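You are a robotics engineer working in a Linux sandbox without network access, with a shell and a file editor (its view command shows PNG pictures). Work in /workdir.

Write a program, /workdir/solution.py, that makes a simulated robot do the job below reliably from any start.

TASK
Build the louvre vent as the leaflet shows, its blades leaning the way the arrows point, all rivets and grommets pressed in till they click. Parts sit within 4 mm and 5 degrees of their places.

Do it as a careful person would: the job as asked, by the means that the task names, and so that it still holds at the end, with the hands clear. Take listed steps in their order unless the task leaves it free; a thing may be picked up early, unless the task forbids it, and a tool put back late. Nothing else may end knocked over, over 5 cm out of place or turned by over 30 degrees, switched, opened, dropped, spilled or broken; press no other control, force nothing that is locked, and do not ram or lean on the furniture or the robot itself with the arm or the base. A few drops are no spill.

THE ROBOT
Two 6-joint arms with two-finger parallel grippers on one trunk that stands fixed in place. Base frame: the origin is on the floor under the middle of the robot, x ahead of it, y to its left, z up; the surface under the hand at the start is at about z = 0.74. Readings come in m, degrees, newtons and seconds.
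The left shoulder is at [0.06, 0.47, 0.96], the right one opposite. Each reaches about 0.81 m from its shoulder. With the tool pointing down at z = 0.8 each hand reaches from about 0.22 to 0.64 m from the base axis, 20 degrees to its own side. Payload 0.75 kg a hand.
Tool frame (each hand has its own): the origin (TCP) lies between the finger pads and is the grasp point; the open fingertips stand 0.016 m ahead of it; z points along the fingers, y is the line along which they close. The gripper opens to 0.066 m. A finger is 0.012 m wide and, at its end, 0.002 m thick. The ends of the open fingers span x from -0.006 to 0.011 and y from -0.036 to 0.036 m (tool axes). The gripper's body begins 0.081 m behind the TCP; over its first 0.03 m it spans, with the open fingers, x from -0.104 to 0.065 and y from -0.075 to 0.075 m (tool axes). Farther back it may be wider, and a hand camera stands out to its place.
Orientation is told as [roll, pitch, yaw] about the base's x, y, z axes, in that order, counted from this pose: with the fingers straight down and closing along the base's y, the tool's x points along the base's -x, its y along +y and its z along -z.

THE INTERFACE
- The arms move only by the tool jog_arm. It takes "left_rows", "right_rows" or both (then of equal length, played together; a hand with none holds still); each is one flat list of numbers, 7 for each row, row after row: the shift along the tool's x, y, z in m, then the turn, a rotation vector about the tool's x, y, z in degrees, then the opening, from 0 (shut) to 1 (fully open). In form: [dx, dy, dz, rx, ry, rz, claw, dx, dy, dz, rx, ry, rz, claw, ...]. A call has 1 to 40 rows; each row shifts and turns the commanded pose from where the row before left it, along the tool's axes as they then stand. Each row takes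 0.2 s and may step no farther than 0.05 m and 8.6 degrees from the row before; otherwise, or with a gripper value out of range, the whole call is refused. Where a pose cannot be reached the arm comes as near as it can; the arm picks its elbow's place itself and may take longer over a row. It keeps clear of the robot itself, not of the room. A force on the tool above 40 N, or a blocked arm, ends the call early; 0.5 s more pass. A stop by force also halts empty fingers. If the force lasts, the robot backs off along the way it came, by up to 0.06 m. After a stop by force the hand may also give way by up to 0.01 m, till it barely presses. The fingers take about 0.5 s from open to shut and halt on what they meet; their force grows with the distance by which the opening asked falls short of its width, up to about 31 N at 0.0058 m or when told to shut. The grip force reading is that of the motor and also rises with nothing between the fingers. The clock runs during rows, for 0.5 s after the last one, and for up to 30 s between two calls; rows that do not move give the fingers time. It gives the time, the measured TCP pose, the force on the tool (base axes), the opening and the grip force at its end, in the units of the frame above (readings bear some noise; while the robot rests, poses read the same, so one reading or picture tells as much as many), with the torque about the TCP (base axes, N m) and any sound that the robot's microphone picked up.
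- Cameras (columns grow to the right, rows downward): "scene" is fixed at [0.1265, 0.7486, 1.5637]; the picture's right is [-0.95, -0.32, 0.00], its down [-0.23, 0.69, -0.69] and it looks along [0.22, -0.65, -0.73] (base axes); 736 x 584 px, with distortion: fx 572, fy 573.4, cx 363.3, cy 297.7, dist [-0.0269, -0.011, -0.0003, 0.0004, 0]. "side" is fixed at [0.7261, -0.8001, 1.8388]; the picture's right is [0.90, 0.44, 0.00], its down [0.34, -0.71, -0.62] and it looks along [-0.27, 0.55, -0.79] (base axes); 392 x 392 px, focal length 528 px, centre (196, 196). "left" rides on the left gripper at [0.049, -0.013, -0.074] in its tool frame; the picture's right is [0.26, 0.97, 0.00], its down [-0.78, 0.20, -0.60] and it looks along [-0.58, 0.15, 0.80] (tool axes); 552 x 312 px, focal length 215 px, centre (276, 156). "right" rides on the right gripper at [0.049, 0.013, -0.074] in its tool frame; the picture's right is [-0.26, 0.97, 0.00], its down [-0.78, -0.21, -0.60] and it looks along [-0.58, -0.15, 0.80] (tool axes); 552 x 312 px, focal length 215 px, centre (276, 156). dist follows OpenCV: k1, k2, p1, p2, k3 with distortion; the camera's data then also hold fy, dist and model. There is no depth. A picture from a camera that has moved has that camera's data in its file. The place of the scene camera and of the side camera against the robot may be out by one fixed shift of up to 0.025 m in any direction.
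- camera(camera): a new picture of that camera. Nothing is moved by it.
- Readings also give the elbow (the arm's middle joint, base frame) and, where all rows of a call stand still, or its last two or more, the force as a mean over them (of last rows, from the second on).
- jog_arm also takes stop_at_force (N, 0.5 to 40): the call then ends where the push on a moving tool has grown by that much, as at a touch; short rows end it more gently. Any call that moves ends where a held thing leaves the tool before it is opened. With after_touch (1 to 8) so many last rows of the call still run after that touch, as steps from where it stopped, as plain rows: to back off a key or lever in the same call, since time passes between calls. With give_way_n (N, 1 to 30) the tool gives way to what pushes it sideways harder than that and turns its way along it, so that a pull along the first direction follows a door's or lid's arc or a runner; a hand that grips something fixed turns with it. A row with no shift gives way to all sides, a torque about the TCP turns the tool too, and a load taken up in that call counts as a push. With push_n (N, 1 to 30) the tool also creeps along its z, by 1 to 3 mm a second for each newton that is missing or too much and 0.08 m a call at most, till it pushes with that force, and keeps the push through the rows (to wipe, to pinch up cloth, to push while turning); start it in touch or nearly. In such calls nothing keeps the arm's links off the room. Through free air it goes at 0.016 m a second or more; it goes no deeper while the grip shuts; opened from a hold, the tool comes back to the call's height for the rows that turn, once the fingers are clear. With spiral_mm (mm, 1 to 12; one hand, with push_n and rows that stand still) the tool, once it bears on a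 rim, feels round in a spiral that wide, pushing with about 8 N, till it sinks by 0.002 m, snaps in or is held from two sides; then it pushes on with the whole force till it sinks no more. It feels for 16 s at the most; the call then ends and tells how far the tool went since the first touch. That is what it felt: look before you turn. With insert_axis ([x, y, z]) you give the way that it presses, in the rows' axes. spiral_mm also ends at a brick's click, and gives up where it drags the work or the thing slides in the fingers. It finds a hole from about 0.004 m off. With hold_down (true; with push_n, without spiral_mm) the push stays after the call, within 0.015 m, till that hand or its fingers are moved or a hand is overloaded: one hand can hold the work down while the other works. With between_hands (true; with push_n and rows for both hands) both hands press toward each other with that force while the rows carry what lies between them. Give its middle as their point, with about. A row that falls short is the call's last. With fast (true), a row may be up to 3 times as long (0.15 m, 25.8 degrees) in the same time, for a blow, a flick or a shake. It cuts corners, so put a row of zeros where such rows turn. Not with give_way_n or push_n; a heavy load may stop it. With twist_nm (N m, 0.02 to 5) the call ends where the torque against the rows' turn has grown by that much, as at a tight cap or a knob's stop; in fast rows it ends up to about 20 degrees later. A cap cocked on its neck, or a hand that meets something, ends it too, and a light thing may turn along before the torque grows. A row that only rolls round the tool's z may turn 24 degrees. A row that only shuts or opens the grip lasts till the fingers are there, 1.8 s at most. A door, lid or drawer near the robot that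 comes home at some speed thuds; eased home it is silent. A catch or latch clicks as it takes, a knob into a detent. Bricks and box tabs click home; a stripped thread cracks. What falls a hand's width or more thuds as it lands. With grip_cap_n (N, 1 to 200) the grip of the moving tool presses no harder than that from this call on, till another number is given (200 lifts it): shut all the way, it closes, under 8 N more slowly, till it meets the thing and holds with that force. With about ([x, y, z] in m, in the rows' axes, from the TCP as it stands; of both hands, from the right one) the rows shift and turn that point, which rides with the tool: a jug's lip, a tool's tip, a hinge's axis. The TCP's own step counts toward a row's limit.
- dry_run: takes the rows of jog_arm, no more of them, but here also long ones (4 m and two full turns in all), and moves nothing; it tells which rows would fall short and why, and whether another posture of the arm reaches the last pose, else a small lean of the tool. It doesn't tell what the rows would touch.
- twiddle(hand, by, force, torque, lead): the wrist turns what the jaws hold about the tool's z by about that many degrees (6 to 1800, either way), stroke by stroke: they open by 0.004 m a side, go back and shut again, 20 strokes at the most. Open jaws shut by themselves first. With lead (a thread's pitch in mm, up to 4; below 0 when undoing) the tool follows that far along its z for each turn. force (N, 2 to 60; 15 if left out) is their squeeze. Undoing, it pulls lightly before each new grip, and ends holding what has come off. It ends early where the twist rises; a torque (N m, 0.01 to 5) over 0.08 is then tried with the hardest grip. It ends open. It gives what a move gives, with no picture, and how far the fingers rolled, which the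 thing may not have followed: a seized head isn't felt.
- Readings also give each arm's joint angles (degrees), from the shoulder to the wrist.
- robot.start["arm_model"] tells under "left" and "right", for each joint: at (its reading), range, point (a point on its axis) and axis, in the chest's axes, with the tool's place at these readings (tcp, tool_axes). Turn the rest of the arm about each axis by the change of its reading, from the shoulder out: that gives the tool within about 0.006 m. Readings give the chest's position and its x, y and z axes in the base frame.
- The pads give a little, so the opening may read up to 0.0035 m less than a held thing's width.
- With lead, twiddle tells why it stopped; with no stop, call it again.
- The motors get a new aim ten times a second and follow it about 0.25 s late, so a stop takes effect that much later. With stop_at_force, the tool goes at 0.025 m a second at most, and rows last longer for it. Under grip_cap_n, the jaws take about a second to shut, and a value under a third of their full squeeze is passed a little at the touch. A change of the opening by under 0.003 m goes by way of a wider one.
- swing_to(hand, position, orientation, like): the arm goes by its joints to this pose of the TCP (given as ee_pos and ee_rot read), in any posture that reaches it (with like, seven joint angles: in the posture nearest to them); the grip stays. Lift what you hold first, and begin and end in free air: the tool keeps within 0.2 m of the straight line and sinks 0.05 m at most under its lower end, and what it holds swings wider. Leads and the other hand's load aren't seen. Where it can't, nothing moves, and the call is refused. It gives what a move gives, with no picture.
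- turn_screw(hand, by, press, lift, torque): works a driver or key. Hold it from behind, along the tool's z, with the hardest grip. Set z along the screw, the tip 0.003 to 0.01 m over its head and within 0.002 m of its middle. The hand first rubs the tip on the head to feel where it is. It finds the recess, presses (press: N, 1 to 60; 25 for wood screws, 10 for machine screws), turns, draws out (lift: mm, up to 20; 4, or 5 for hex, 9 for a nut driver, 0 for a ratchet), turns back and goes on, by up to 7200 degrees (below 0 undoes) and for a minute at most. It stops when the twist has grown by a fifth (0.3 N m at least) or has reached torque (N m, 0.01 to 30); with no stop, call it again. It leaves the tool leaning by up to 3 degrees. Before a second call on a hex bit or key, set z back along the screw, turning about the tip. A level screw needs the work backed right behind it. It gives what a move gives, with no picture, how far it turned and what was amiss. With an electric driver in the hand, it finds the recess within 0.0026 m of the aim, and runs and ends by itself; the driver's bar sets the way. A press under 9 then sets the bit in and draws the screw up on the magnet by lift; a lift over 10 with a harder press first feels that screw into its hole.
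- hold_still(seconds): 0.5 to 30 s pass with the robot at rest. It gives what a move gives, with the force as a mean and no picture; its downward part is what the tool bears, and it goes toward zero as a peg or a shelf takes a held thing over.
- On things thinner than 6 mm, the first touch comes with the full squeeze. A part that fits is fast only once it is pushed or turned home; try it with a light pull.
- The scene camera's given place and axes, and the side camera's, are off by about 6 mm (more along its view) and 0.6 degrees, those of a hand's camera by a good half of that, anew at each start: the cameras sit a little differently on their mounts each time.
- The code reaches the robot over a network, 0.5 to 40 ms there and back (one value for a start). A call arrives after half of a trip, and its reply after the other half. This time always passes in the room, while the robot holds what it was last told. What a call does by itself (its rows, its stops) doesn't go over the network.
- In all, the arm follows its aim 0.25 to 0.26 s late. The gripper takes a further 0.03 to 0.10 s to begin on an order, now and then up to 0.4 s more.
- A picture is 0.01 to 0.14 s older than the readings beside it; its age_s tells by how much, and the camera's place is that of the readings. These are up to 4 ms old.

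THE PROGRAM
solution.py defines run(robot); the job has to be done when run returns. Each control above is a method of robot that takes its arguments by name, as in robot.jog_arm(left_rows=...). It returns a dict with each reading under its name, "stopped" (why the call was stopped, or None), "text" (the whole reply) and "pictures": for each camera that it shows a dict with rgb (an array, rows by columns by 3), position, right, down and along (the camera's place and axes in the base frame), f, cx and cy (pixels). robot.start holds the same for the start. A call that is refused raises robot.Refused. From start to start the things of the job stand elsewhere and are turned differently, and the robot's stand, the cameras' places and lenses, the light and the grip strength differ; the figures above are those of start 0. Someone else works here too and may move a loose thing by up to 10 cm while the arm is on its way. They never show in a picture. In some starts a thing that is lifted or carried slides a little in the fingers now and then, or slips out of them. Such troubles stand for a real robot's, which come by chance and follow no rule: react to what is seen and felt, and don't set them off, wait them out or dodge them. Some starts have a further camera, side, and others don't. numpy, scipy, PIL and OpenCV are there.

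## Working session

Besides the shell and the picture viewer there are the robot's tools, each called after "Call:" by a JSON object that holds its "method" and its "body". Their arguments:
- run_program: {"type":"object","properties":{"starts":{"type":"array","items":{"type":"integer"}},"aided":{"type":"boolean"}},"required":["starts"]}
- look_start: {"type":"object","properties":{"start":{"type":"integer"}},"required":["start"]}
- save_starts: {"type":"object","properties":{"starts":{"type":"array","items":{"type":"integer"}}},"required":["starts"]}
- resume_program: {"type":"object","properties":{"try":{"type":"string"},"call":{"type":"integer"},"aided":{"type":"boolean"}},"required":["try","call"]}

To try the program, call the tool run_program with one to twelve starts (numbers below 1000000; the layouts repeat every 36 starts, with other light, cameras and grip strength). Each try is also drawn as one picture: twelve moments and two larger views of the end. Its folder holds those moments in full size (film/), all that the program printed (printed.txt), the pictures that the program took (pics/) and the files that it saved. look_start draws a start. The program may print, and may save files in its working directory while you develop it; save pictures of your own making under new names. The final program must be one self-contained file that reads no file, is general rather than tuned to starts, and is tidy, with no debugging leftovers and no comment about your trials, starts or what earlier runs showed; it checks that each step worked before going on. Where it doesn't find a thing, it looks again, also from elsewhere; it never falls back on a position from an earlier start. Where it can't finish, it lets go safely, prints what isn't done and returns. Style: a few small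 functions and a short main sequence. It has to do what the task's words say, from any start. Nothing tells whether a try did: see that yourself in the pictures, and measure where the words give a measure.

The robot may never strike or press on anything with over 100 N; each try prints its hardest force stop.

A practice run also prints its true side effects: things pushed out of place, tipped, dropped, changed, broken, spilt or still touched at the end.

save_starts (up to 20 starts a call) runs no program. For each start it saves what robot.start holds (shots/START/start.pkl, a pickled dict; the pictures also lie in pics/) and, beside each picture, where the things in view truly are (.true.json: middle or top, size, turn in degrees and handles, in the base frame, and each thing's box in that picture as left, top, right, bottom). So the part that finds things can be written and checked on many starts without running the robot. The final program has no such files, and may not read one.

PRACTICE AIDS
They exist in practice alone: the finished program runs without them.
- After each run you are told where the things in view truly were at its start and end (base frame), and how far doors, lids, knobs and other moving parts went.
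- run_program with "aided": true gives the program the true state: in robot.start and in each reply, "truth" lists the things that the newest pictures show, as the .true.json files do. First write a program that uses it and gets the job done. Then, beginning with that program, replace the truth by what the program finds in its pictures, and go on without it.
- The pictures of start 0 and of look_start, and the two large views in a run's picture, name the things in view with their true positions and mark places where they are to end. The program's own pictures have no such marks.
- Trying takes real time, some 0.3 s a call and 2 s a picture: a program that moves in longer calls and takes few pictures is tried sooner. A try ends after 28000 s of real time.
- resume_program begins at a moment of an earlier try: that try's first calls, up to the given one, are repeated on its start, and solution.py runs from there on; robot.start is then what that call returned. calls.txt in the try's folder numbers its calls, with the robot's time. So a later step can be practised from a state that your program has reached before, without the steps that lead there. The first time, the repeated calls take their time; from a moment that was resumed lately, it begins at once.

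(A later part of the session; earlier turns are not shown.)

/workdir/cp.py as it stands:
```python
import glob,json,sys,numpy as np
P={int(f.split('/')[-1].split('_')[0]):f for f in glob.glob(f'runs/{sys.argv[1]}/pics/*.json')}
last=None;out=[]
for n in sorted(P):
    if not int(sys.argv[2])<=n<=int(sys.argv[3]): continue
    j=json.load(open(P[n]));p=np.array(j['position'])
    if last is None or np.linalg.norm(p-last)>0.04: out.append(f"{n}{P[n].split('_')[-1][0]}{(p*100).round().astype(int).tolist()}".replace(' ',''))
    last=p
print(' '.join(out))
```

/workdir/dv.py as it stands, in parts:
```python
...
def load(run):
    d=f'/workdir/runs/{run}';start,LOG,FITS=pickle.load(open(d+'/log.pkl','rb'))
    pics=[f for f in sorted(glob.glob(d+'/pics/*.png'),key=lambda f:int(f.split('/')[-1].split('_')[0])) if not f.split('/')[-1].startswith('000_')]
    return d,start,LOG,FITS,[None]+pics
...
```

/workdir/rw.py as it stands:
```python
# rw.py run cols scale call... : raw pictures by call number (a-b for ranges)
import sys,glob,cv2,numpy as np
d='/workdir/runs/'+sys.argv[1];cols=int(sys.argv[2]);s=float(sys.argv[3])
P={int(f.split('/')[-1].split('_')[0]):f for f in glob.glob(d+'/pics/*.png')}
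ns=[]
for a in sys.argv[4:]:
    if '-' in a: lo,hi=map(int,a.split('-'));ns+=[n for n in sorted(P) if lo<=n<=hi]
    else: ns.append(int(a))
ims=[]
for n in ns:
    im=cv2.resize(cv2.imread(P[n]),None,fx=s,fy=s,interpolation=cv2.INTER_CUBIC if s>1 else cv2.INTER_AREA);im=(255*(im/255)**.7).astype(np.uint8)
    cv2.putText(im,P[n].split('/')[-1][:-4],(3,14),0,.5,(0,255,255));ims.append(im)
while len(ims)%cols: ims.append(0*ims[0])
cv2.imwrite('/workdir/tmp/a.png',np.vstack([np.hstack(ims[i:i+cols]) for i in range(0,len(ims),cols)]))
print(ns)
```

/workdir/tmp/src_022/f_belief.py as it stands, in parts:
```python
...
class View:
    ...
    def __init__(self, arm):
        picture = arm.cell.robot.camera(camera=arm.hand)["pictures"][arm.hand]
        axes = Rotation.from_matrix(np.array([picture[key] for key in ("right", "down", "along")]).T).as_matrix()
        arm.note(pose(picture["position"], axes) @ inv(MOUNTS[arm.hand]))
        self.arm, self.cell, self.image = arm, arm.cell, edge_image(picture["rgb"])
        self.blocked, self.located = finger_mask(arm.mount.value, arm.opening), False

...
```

```bash
cd /workdir && export OMP_NUM_THREADS=1; python3 rw.py 023_start224 3 0.9 422 424 426 428 431 432 456 459 461 688 707 1007
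```

```text
Traceback (most recent call last):
  File "/workdir/rw.py", line 11, in <module>
    im=cv2.resize(cv2.imread(P[n]),None,fx=s,fy=s,interpolation=cv2.INTER_CUBIC if s>1 else cv2.INTER_AREA);im=(255*(im/255)**.7).astype(np.uint8)
                             ~^^^
KeyError: 426
```

```bash
cd /workdir && export OMP_NUM_THREADS=1; python3 rw.py 023_start224 3 0.9 506-517 545-550 688 707 ; cp tmp/a.png tmp/b.png; python3 rw.py 023_start224 3 0.9 422-432 455-461
```

```text
[506, 509, 516, 517, 545, 546, 550, 688, 707]
[422, 424, 431, 432, 455, 456, 461]
```

View /workdir/tmp/b.png

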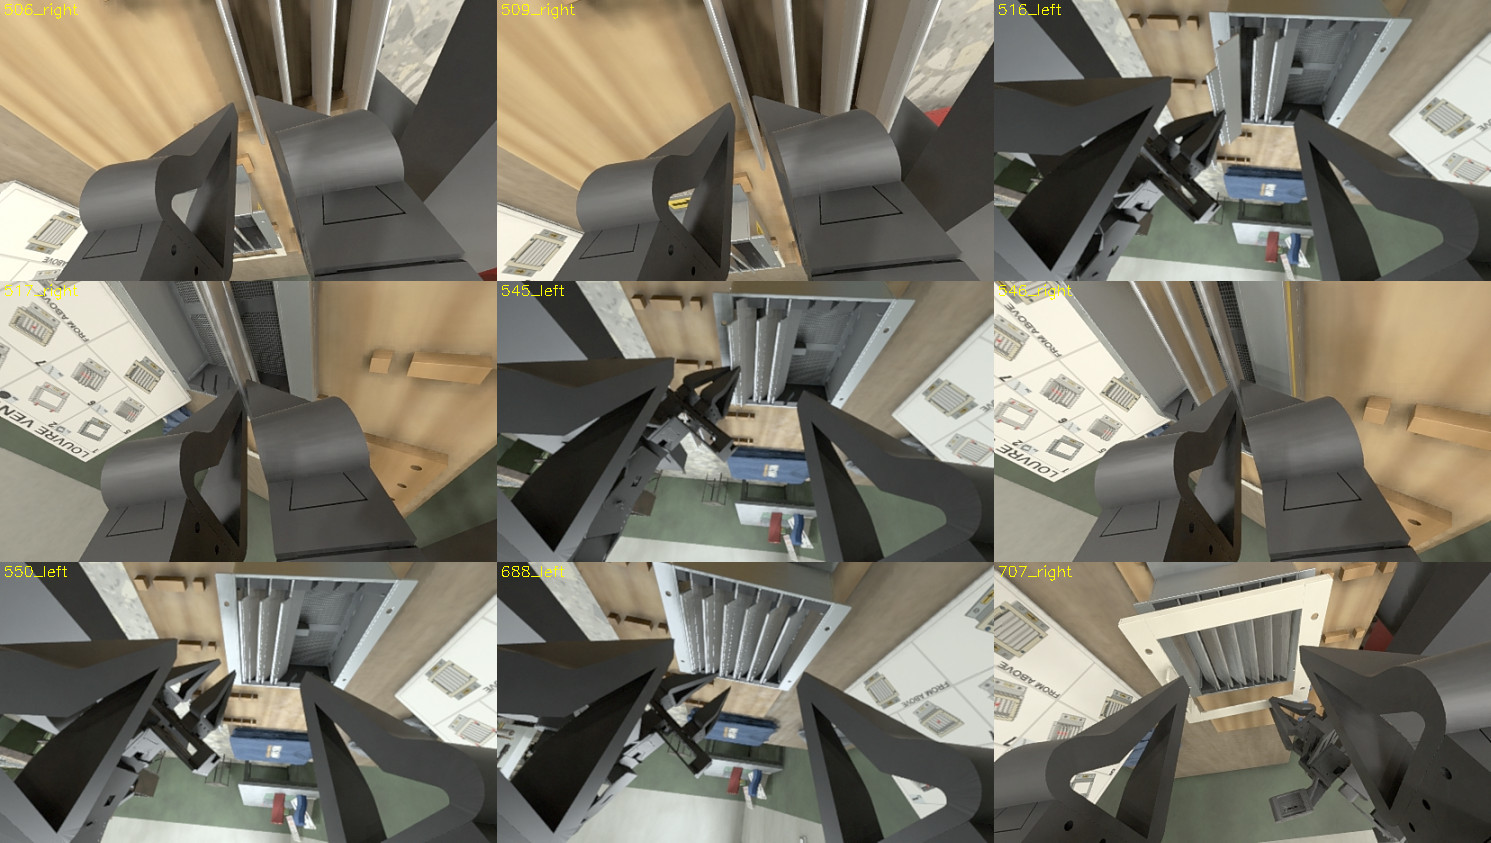

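```bash
cd /workdir && export OMP_NUM_THREADS=1; python3 - <<'E'
import cv2,glob,numpy as np
def pic(run,n): return cv2.imread(glob.glob(f'runs/{run}/pics/{n:03d}_*.png')[0])
def z(im,x0,y0,x1,y1,s): 
    im=cv2.resize(im[y0:y1,x0:x1],None,fx=s,fy=s,interpolation=cv2.INTER_CUBIC);return (255*(im/255)**.7).astype(np.uint8)
r='023_start224'
a=z(pic(r,688),180,0,420,160,3);b=z(pic(r,707),140,20,380,180,3)
c=z(pic(r,654),180,0,420,160,3);d=z(pic(r,563),180,0,420,160,3)
cv2.imwrite('tmp/b.png',np.vstack([np.hstack([a,b]),np.hstack([c,d])]))
E
python3 rw.py 023_start228 4 0.68 1001 1003 1005 1008 1010 1015 1020 1030 1040 2>&1 | tail -1; ls runs/023_start228/pics | grep png | awk -F_ '$1>=940 && $1<=1450{printf "%s ",$1}'; sed -n 900,1010p runs/023_start228/calls.txt | awk '{printf "%s:%s:%s ",$1,$2,substr($4,1,1)}'
```

```text
KeyError: 1003
1001 1010 1018 1027 1035 1045 1048 1057 1066 1074 1083 1091 1100 1103 1113 1122 1130 1139 1142 1151 1160 1168 1177 1182 1185 1190 1201 1203 1205 1207 1209 1212 1220 1227 1238 1241 1251 1255 1264 1272 1281 1289 1298 1300 1310 1318 1327 1330 1333 1342 1350 1359 1367 1376 1384 1394 1402 1411 1414 1423 1426 1432 1434 1437 1445 945 954 957 966 975 984 993 900:1345.9:j 901:1346.8:j 902:1348.1:j 903:1349.5:j 904:1350.8:j 905:1352.1:j 906:1353.5:j 907:1354.8:j 908:1354.8:c 909:1356.3:j 910:1357.6:j 911:1358.9:j 912:1360.2:j 913:1361.6:j 914:1362.9:j 915:1364.5:j 916:1365.6:j 917:1365.6:c 918:1366.6:j 919:1368.0:j 920:1369.3:j 921:1370.8:j 922:1372.2:j 923:1373.5:j 924:1374.8:j 925:1374.8:c 926:1376.3:j 927:1377.6:j 928:1379.0:j 929:1380.3:j 930:1381.6:j 931:1383.1:j 932:1384.9:j 933:1386.2:j 934:1386.2:c 935:1387.5:j 936:1388.8:j 937:1390.1:j 938:1391.5:j 939:1392.8:j 940:1394.1:j 941:1395.4:j 942:1395.5:c 943:1396.9:j 944:1398.4:j 945:1399.8:j 946:1401.1:j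 947:1402.4:j 948:1403.7:j 949:1405.5:j 950:1406.8:j 951:1406.8:c 952:1408.1:j 953:1409.4:j 954:1410.7:j 955:1412.0:j 956:1413.4:j 957:1414.7:j 958:1416.0:j 959:1416.1:c 960:1417.5:j 961:1418.8:j 962:1420.2:j 963:1421.5:j 964:1422.8:j 965:1424.2:j 966:1425.9:j 967:1427.0:j 968:1427.0:c 969:1428.1:j 970:1429.4:j 971:1430.8:j 972:1432.2:j 973:1433.5:j 974:1434.8:j 975:1436.2:j 976:1436.2:c 977:1437.6:j 978:1439.0:j 979:1440.5:j 980:1441.8:j 981:1443.2:j 982:1444.5:j 983:1446.0:j 984:1447.2:j 985:1447.2:c 986:1448.4:j 987:1449.7:j 988:1449.8:c 989:1451.0:j 990:1451.9:j 991:1453.3:j 992:1454.7:j 993:1456.0:j 994:1457.3:j 995:1458.7:j 996:1460.0:j 997:1460.0:c 998:1461.8:j 999:1463.2:j 1000:1464.6:j 1001:1466.0:j 1002:1467.4:j 1003:1468.7:j 1004:1470.2:j 1005:1471.4:j 1006:1471.4:c 1007:1472.6:j 1008:1474.0:j 1009:1475.3:j 1010:1476.6:j 
```

View /workdir/tmp/b.png

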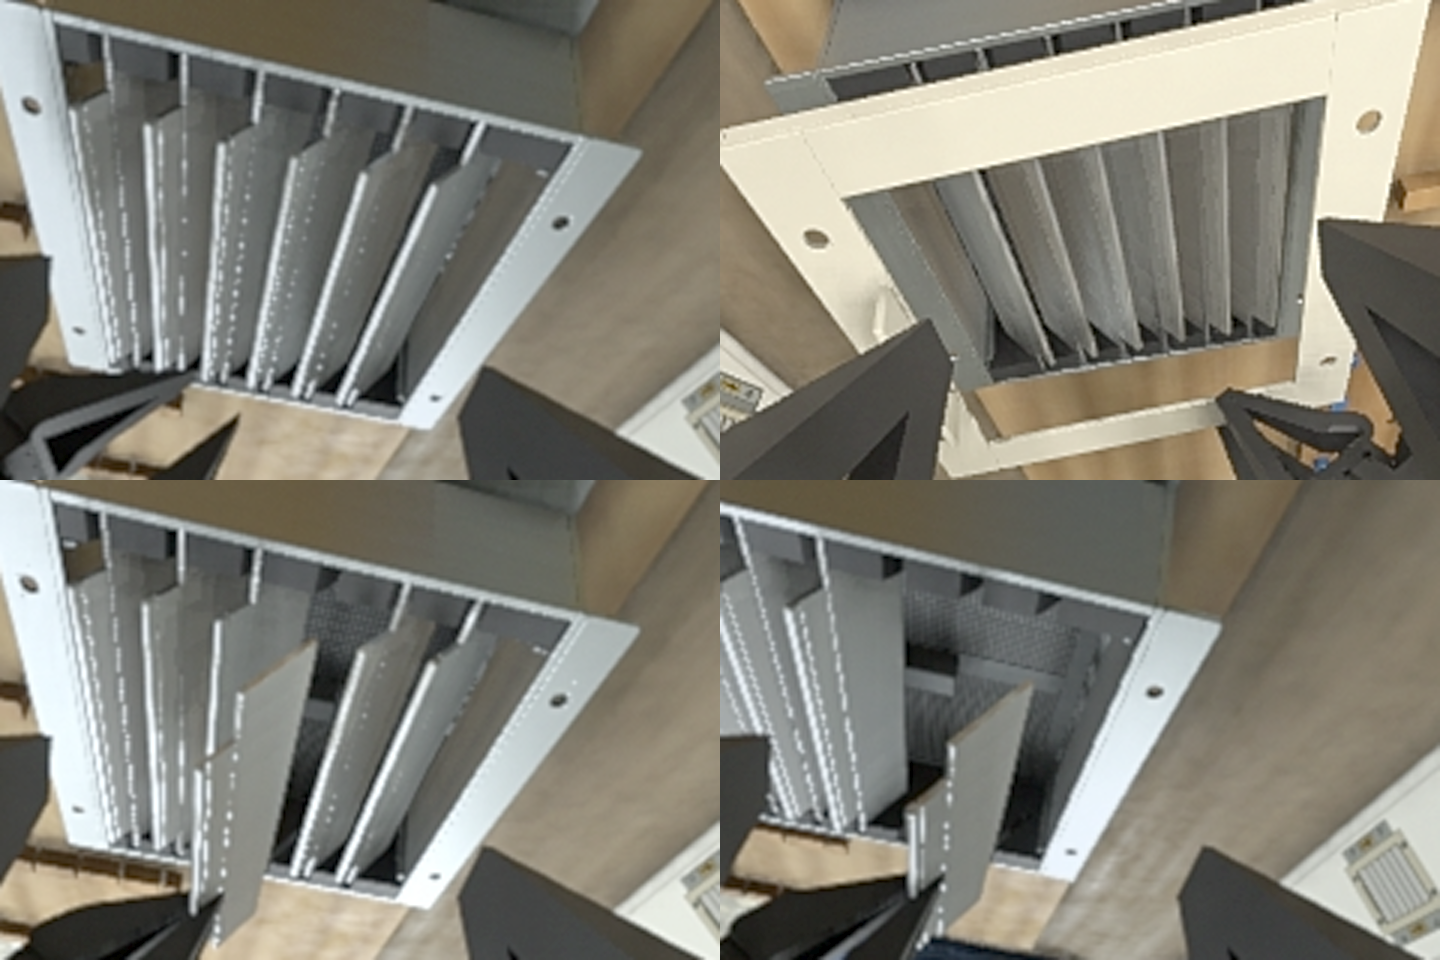

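```bash
cd /workdir && export OMP_NUM_THREADS=1; python3 cp.py 023_start228 780 1010; python3 rw.py 023_start228 4 0.68 870-1060
```

```text
780r[42,-4,89] 782l[52,21,103] 783r[42,-3,89] 785l[52,21,103] 786r[42,-3,88] 788l[52,21,103] 789r[43,-3,88] 793l[52,21,103] 796r[23,-33,91] 809l[49,21,103] 810r[40,-4,92] 812l[49,21,103] 813r[40,-4,90] 819l[49,21,103] 820r[39,-4,89] 822l[50,21,103] 823r[40,-4,89] 825l[50,21,103] 826r[40,-5,89] 828l[50,21,103] 829r[40,-4,89] 831l[50,21,103] 832r[40,-4,89] 834l[50,21,103] 835r[40,-4,88] 837l[50,21,103] 838r[41,-4,88] 842l[50,21,103] 845l[43,25,100] 847l[55,19,89] 866r[45,-18,103] 867l[38,9,93] 871r[45,-18,103] 872l[38,9,91] 880r[45,-18,103] 881l[38,9,90] 883r[45,-18,103] 884l[38,9,90] 886r[45,-18,103] 887l[38,9,90] 889r[45,-18,103] 890l[38,9,89] 892r[45,-18,103] 893l[38,9,89] 895r[45,-18,103] 896l[38,9,89] 898r[45,-18,103] 899l[38,9,89] 901r[45,-18,103] 902l[38,9,89] 906r[45,-18,103] 909l[24,15,87] 921l[48,1,90]
[871, 872, 880, 881, 883, 884, 886, 887, 889, 890, 892, 893, 895, 896, 898, 899, 901, 902, 906, 909, 914, 921, 928, 937, 945, 954, 957, 966, 975, 984, 993, 1001, 1010, 1018, 1027, 1035, 1045, 1048, 1057]
```

View /workdir/tmp/a.png

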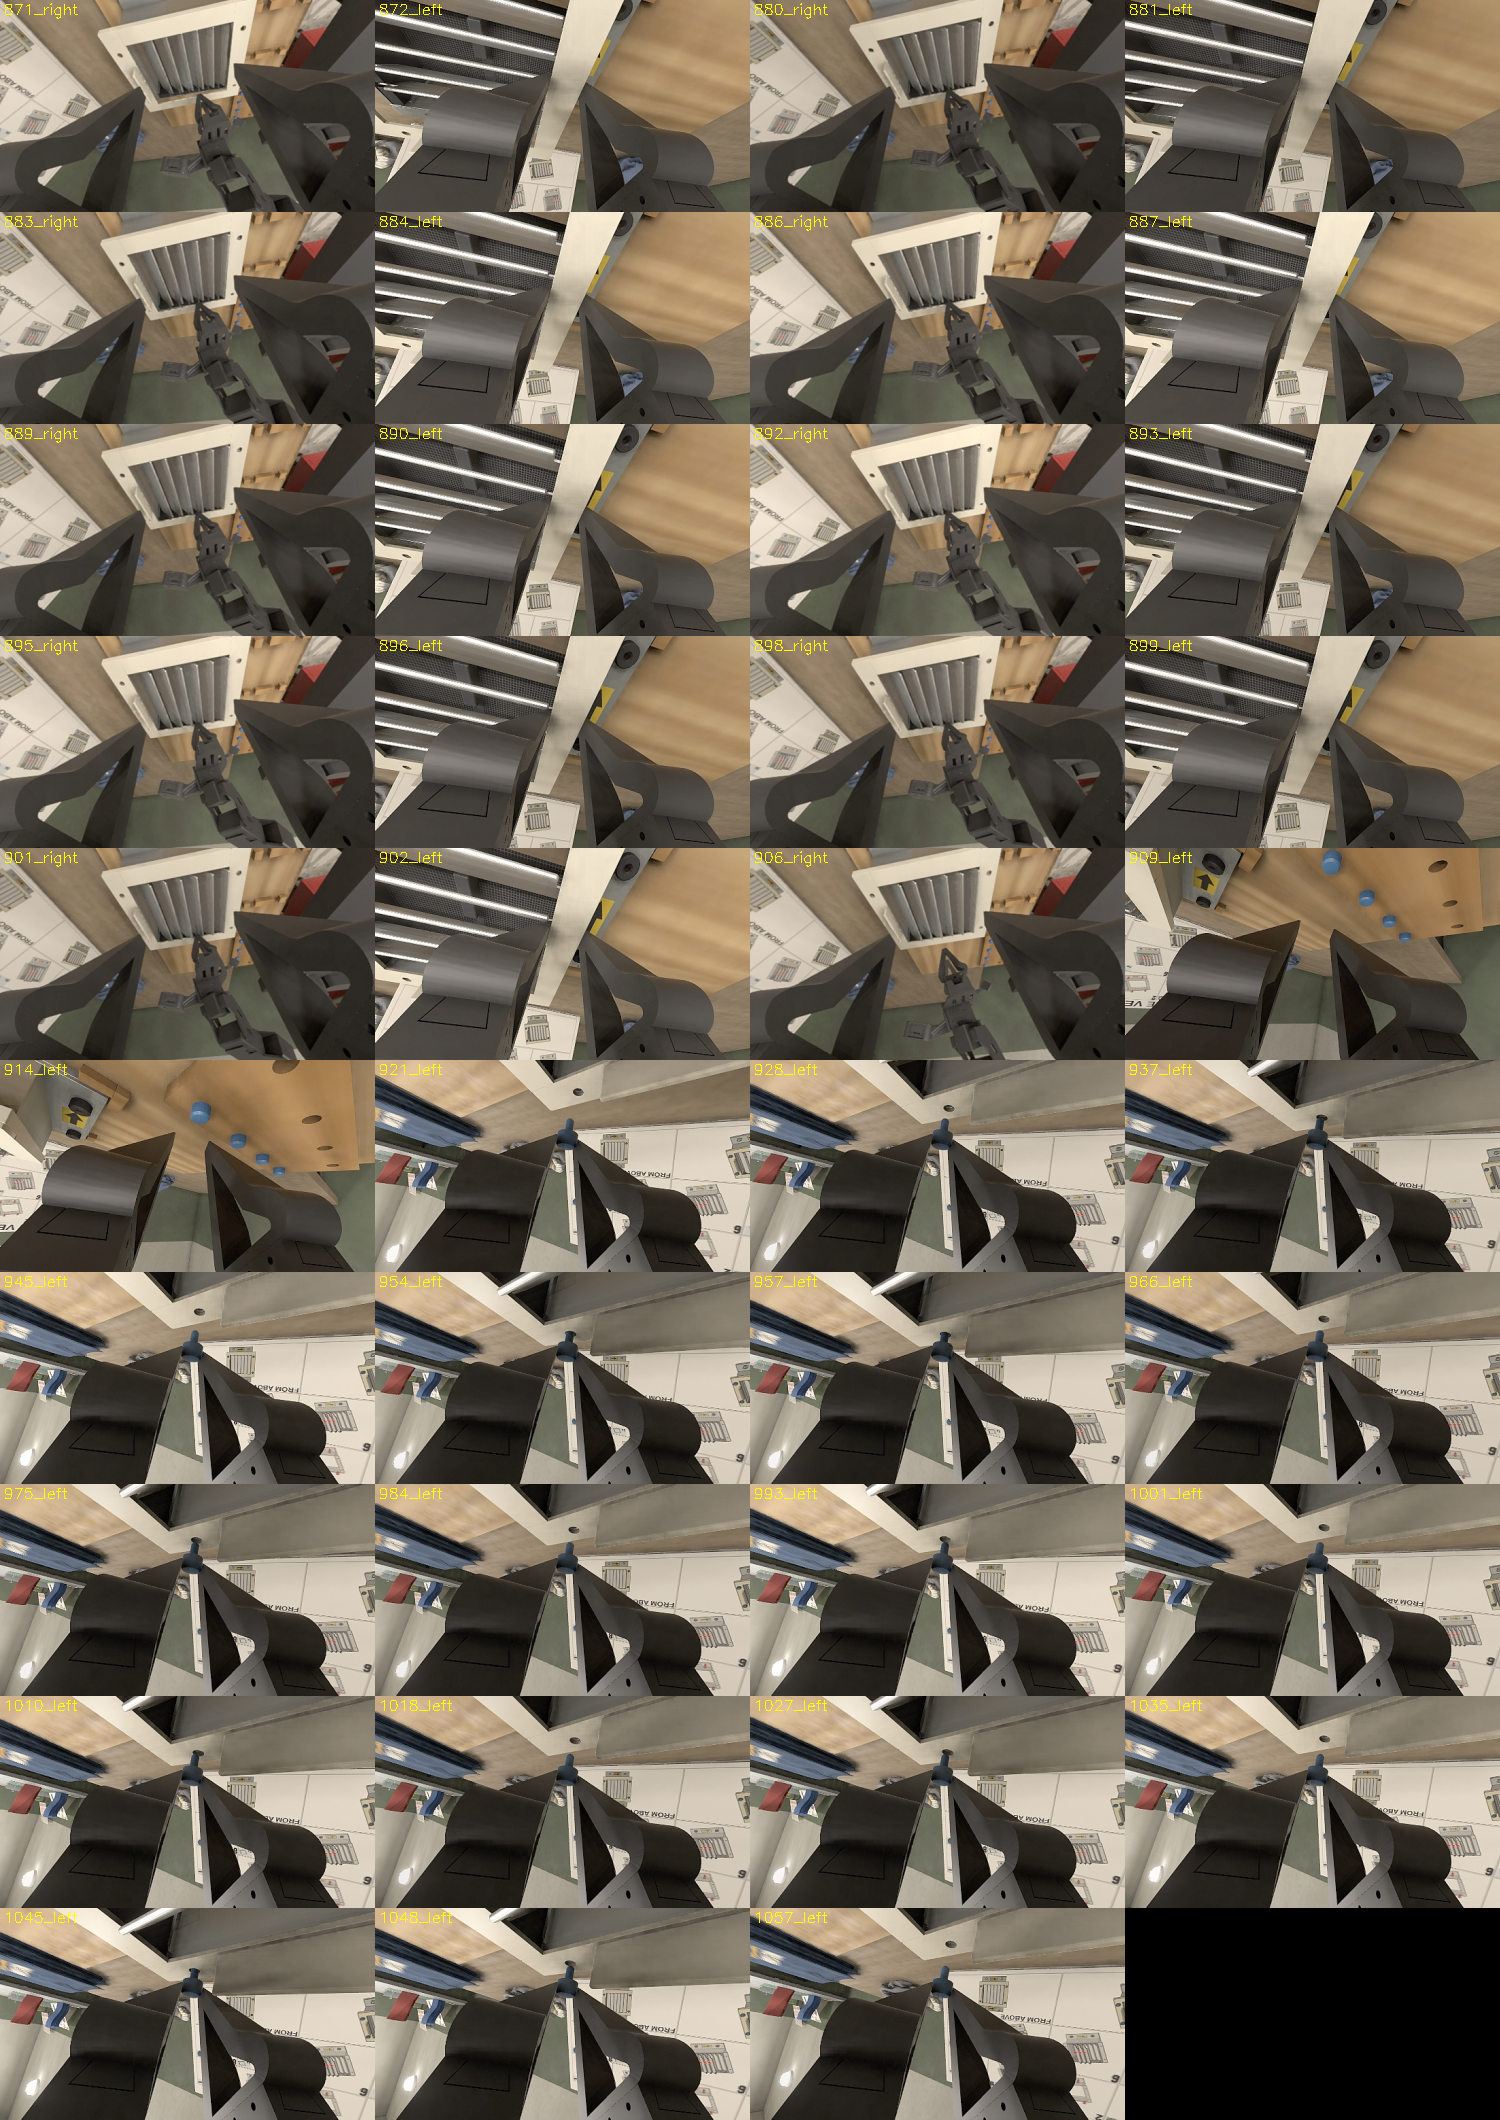

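```bash
cd /workdir && export OMP_NUM_THREADS=1; cat > zc.py <<'E'
# zc.py run cols lo hi x0 y0 x1 y1 s
import sys,glob,cv2,numpy as np,json
r=sys.argv[1];cols,lo,hi,x0,y0,x1,y1=map(int,sys.argv[2:9]);s=float(sys.argv[9])
P={int(f.split('/')[-1].split('_')[0]):f for f in glob.glob(f'/workdir/runs/{r}/pics/*.png')}
ims=[]
for n in sorted(P):
    if lo<=n<=hi:
        im=cv2.resize(cv2.imread(P[n])[y0:y1,x0:x1],None,fx=s,fy=s,interpolation=cv2.INTER_CUBIC);im=(255*(im/255)**.6).astype(np.uint8)
        p=np.array(json.load(open(P[n][:-3]+'json'))['position'])*1000
        cv2.putText(im,f"{n} {p[0]:.1f} {p[1]:.1f} {p[2]:.1f}",(3,14),0,.45,(0,255,255));ims.append(im)
while len(ims)%cols: ims.append(0*ims[0])
cv2.imwrite('/workdir/tmp/a.png',np.vstack([np.hstack(ims[i:i+cols]) for i in range(0,len(ims),cols)]))
E
python3 zc.py 023_start228 6 921 1180 250 40 330 140 3; cp tmp/a.png tmp/b.png; python3 zc.py 023_start228 6 1220 1432 250 40 330 140 3; sed -n 1,80p build.py
```

```text
import glob,sys
core=''.join(open(f).read() for f in sorted(glob.glob('/workdir/src/*.py')))
if __name__=='__main__':
    s=core
    if len(sys.argv)>1: s+=open('/workdir/debug.py').read()+(open(sys.argv[1]).read() if sys.argv[1]!='dev' else '')+'\nrun = guarded(run)\n'
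    compile(s,'solution.py','exec');open('/workdir/solution.py','w').write(s);print(len(s.split('\n')),'lines')
```

View /workdir/tmp/b.png

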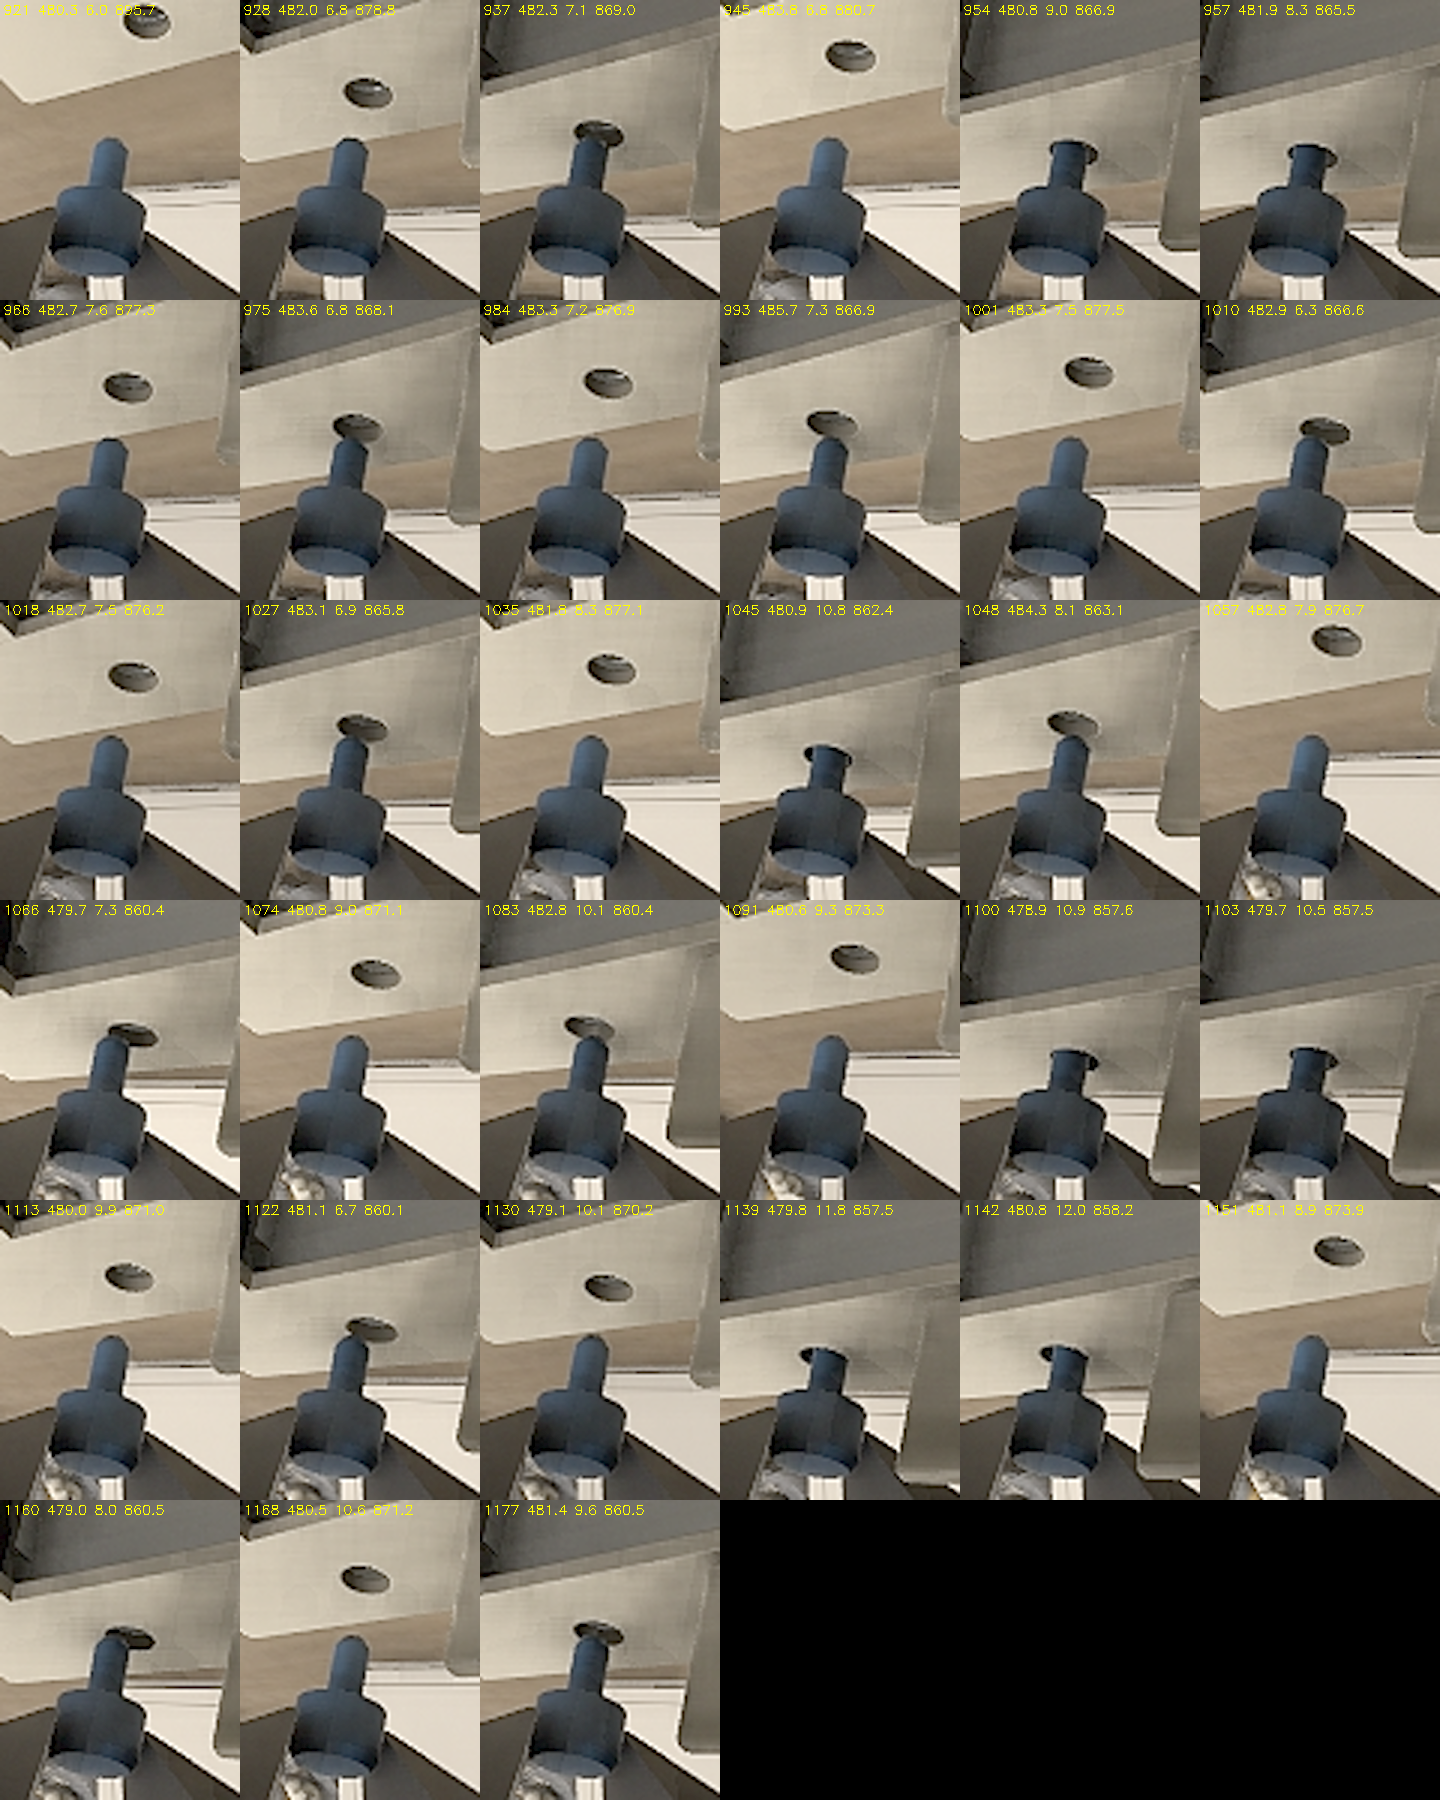

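```bash
cd /workdir && export OMP_NUM_THREADS=1; cp tmp/a.png tmp/c.png; python3 zc.py 023_start228 6 1613 1850 245 40 325 150 3; cp tmp/a.png tmp/b.png; cat debug.py
```

```text
def wrap(degrees, period=360):
    return (degrees + period / 2) % period - period / 2


# ================================================================ development hooks
import pickle, time, traceback
np.set_printoptions(precision=1, suppress=True, linewidth=220)
LOG, TXT, FITS, NP, CAP = [], [], [], [0], 2700
def say(*a):
    TXT.append(' '.join(str(x) for x in a))
def show6(e): return np.r_[e[:3] * 1e3, e[3:] / DEG].round(1)
class Spy:
    def __init__(s, robot): s.r = robot; s.start = robot.start; s.Refused = robot.Refused; s.n = 0; s.truth = robot.start.get('truth'); s.t = 0
    def __getattr__(s, name):
        def call(**k):
            s.n += 1
            if s.t > CAP: raise SystemError('time cap')
            try: r = getattr(s.r, name)(**k)
            except s.r.Refused as e: say('REFUSED', s.n, name, e); LOG.append((name, k, str(e))); raise
            LOG.append((name, k, {a: (b if a != 'pictures' else {c: {u: v for u, v in p.items() if u != 'rgb'} for c, p in b.items()}) for a, b in r.items()}))
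            s.t = r.get('t', s.t)
            if name == 'camera': NP[0] += 1; s.truth = r.get('truth')
            else:
                extra = [l for l in r['text'].split('\n') if not l.startswith(('t:', 'left_', 'right_', 'chest', 'left joints', 'right joints'))]
                if extra or r['stopped']: say(f'  ! call {s.n} t{s.t}', r['stopped'], ' | '.join(extra)[:300])
            return r
        return call
_fit, _match, _view, QS = View.fit, match, View.__init__, []
def match(*a):
    r = _match(*a); QS.append(r[2]); return r
def view_init(self, arm): _view(self, arm); self.number = NP[0]
View.__init__ = view_init
_sees, NAME = View.sees, ['all']
def sees(self, thing, *slack):
    NAME[0] = thing.name; r = _sees(self, thing, *slack); NAME[0] = 'all'; return r
View.sees = sees
def fit(self, outline, function, loose=(), *more):
    QS.clear(); a = function(); ok = _fit(self, outline, function, loose, *more); b = function(); name = NAME[0]
    wide = ok and len(QS) > 1 and QS[1] > max(0.6, QS[0] + 0.11); q = QS[1] if wide else QS[0]
    FITS.append((self.number, self.arm.hand, name, q, a, b, self.arm.opening, self.arm.mount.value, None))
    if q > 0: say(f'    pic {self.number} {self.arm.hand[0]} {name} ' + ('WIDE ' if wide else '') + 'q' + '/'.join(f'{x:.2f}' for x in QS), show6(gap(a, b)))
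    return ok
View.fit = fit
_best = View.best_of
def best_of(self, shape, poses, doubt):
    q, T = _best(self, shape, poses, doubt)
    if len(poses) > 1: say(f'    best pic {NP[0]} q{q:.2f}', None if T is None else (T[:3, 3] * 1e3, T[:3, 2].round(1), round(heading(T[:3, 0]))))
    return q, T
View.best_of = best_of
SPY = []
def stamp(): return f'[call {SPY[0].n} t{SPY[0].t:.0f}]'
def traced(name, before=None, after=None):
    f = globals()[name]
    def g(*a, **k):
        if before: say(name, stamp(), before(*a, **k))
        try: r = f(*a, **k)
        except Trouble as e:
            if not hasattr(e, 'told'): e.told = 1; say('TROUBLE', stamp(), name, e)
            raise
        if after: say(name + ' ->', stamp(), after(r, *a, **k))
        return r
    globals()[name] = g
def lean_of(T): return round(np.arccos(np.clip(-T[2, 2], -1, 1)) / DEG)
traced('next_move', None, lambda m, cell, part, seats, *u: f'{part.name} NO PLAN' if m.arm is None else f'{part.name} {m.arm.hand} cost {m.cost:.1f} lean {lean_of(part.pose() @ m.grasp.pose)}>{lean_of(m.seat.pose() @ m.turn @ m.grasp.pose)} from {(inv(cell.board.pose()) @ part.pose())[:3, 3] * 1e3} to {m.seat.place[:3, 3] * 1e3} final {m.seat in seats}')
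traced('take_hold', None, lambda r, arm, thing, grasp: f'{r} {thing.name} opening {arm.opening * 1e3:.1f} err {show6(gap(thing.pose() @ grasp.pose, arm.pose()))} q {arm.q / DEG}')
traced('seek', lambda cell, *p: p[0].name, lambda r, cell, *p: [((inv(cell.board.pose()) @ x.pose())[:3, 3] * 1e3).round().tolist() + [round(float(x.pose()[2, 2]), 1), round(heading(x.pose()[:3, 0]))] for x in p])
traced('next_leg', None, lambda r, cell, goal: f'{r[0].hand} rail {r[1].pose[:3, 3] * 1e3} leg {r[2] * 1e3} left {show6(gap(cell.board.pose(), goal))}')
traced('pull', None, lambda r, arm, hold, way: f'{way * 1e3} F {arm.force}')
traced('slide_board', None, lambda r, cell, goal, w: f'{show6(gap(cell.board.pose(), goal()))} board {cell.board.pose()[:3,3]*1e3} {heading(cell.board.pose()[:3,0]):.1f}')
traced('sits', None, lambda r, move, part, *w: f'{r} {part.name} {show6(gap(move.seat.pose() @ move.turn, part.pose()))}')
traced('orient', None, lambda r, cell, thing, mark: f'{thing.name} {heading(thing.pose()[:3,0]):.0f}')
traced('identify', lambda cell, pin, p: carry(inv(cell.board.pose()), p) * 1e3, lambda r, cell, pin, p: f'{r}')
traced('thumb', lambda *a: '')
traced('cramped', None, lambda r, move: f'{r} {show6(gap(move.grasp.pose, inv(move.arm.held.place.value)))}')
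for n in ('pick', 'put', 'press', 'find_housing', 'bring', 'slide_board'): traced(n)
for n in ('recover', 'put_back', 'lower_blindly'): traced(n, lambda *a: '')
_lag, _advance, _odds, MOVE = lag, advance, View.odds, []
def miss_of(move, step):
    A, B = move.seat.pose(step), move.arm.held.pose() @ inv(move.turn); R = move.seat.carrier.pose()[:3, :3]
    return np.r_[(B - A)[:3, 3] @ R * 1e3, A[:3, :3] @ gap(A, B)[3:] @ R / DEG].round(1)
def lag(part, T, way):
    r = _lag(part, T, way); move, step = MOVE
    if move.arm.held is None: say(f'  sitlag {r:.1f}'); return r
    if np.abs(T - move.seat.pose() @ move.turn).max() < 1e-9 and np.abs(step - np.eye(4)).max() > 1e-4: say(f'  nosnap lag {r:.1f}'); return r
    say(f'  at {np.linalg.norm(step[:3, 3]) * 1e3:.0f} lag {r:.1f}', miss_of(move, step), 'F', move.arm.force.round()); return r
def advance(move, step):
    aside = step @ inv(move.seat.steps[1])
    if abs(aside[2, 3]) < 1e-5 and np.abs(aside[:3, 3]).max() < 0.0022 and np.abs(aside[:3, :3] - np.eye(3)).max() < 1e-4:
        say('  lined', stamp(), miss_of(move, move.seat.steps[0]), 'aside', aside[:2, 3] * 1e3, 'waist', round(heading(move.arm.pose()[:3, 3] - SHOULDERS[move.arm.hand])))
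    MOVE[:] = move, step; return _advance(move, step)
def odds(self, thing, turned):
    r = _odds(self, thing, turned)
    if r > 11 or not isinstance(thing.shape, Pin): say(f'    odds pic {self.number} {r:.1f} q{QS[-1]:.2f}', (inv(self.cell.board.pose()) @ turned)[:3, 3] * 1e3, turned[2, 2].round(1), round(heading(turned[:3, 2])))
    return r
View.odds = odds
def truth_of(cell, thing, centre):
    p = carry(thing.pose(), np.array(centre) * MM)
    T = [t for t in cell.robot.truth or [] if thing.name in t['name']]
    if T:
        t = min(T, key=lambda t: np.linalg.norm(t['centre'] - p)); say('  truth', thing.name, (t['centre'] - p) * 1e3, t['yaw'], t['tilt'])
_strays = strays
def strays(view, pin):
    r = list(_strays(view, pin)); B = inv(view.cell.board.pose())
    say(f'  strays pic {view.number}', [(carry(B, p) * 1e3).round().astype(int).tolist() for p in r][:9], 'TRUE', [(carry(B, t['centre']) * 1e3).round().astype(int).tolist() + [t['tilt']] for t in view.cell.robot.truth or [] if pin.name in t['name']])
    return r
_print = print
def print(*a): say('PRINT', *a); _print(*a)
def guarded(main):
    def run(robot):
        t0 = time.process_time(); spy = Spy(robot); SPY[:] = [spy]
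        try: main(spy)
        except Exception: say(traceback.format_exc()[-900:]); print(traceback.format_exc()[-120:])
        open('log.txt', 'w').write('\n'.join(TXT) + '\n')
        pickle.dump(({k: v for k, v in robot.start.items() if k != 'pictures'}, LOG, FITS), open('log.pkl', 'wb'))
        print('calls', spy.n, 'pics', NP[0], 'sim', spy.t, 'cpu', round(time.process_time() - t0))
    return run
```

View /workdir/tmp/b.png

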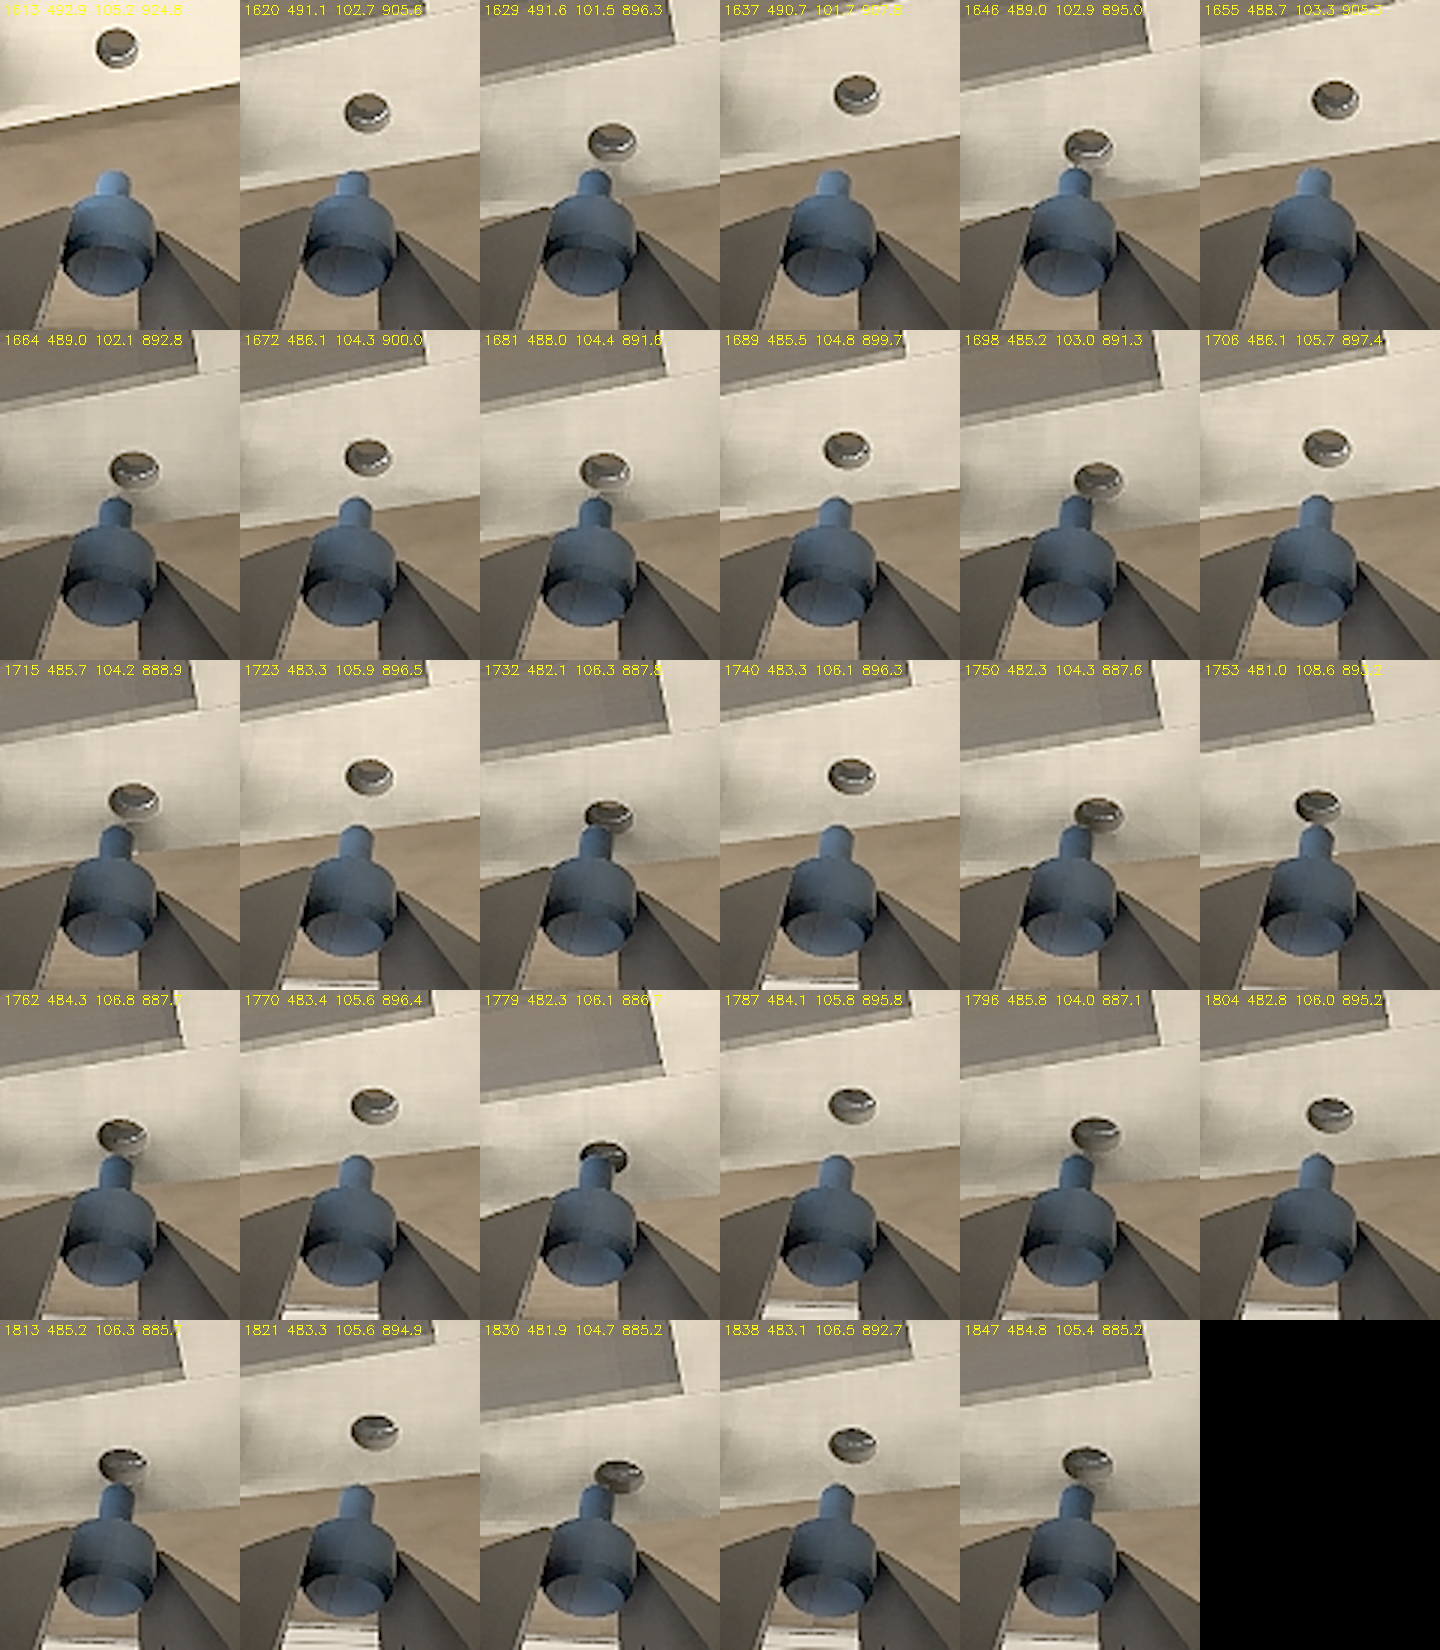

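```bash
cd /workdir && cp solution.py tmp/solution_023.py && cp -r src tmp/src_023 && sed -i 's/\[0\], 2700/[0], 1750/' debug.py && python3 build.py dev
```

```text
1753 lines
```

Call:
{"method": "run_program", "body": {"starts": [228], "aided": true}}

```text
start 228: the program ran to its end; ended at 1473 s after 961 calls; force stops 0; side effects: none; picture: runs/024_start228/film.png
truly, at the start (base frame, m): insect screen middle [0.617, -0.265, 0.761], turned -90.0 degrees; slotted blade comb middle [0.42, 0.02, 0.775], turned 0.0 degrees; slotted blade comb middle [0.365, 0.02, 0.775], turned 0.0 degrees; louvre blade middle [0.355, -0.265, 0.775], turned -90.0 degrees; louvre blade middle [0.386, -0.265, 0.775], turned -90.0 degrees; louvre blade middle [0.417, -0.265, 0.775], turned -90.0 degrees; louvre blade middle [0.448, -0.265, 0.775], turned -90.0 degrees; louvre blade middle [0.479, -0.265, 0.775], turned -90.0 degrees; louvre blade middle [0.51, -0.265, 0.775], turned -90.0 degrees; face frame middle [0.574, 0.275, 0.77], turned 88.0 degrees; push rivet middle [0.387, 0.41, 0.763], turned -178.0 degrees; rubber grommet middle [0.37, 0.375, 0.768], turned -90.0 degrees; push rivet middle [0.388, 0.142, 0.763], turned -141.0 degrees; rubber grommet middle [0.37, 0.32, 0.768], turned -90.0 degrees; push rivet middle [0.335, 0.309, 0.763], turned 167.0 degrees; rubber grommet middle [0.37, 0.265, 0.768], turned -90.0 degrees
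truly, at the end (base frame, m): insect screen middle [0.572, 0.023, 0.771], turned -88.0 degrees; slotted blade comb middle [0.575, -0.062, 0.789], turned -88.0 degrees; slotted blade comb middle [0.569, 0.109, 0.789], turned -88.0 degrees; louvre blade middle [0.581, 0.024, 0.804], turned -88.0 degrees; louvre blade middle [0.605, 0.026, 0.804], turned -88.0 degrees; louvre blade middle [0.629, 0.026, 0.804], turned -88.0 degrees; louvre blade middle [0.509, 0.022, 0.804], turned -88.0 degrees; louvre blade middle [0.533, 0.021, 0.804], turned -88.0 degrees; louvre blade middle [0.557, 0.022, 0.804], turned -88.0 degrees; face frame middle [0.572, 0.024, 0.823], turned -88.0 degrees; push rivet middle [0.669, -0.035, 0.816], turned 125.0 degrees; rubber grommet middle [0.513, 0.143, 0.764], turned 143.0 degrees; push rivet middle [0.481, -0.042, 0.816], turned 169.0 degrees; rubber grommet middle [0.623, 0.147, 0.764], turned -56.0 degrees; push rivet middle [0.477, 0.082, 0.816], turned 45.0 degrees; rubber grommet middle [0.522, -0.101, 0.764], turned -26.0 degrees
calls 961 pics 324 sim 1473.2 cpu 97
```

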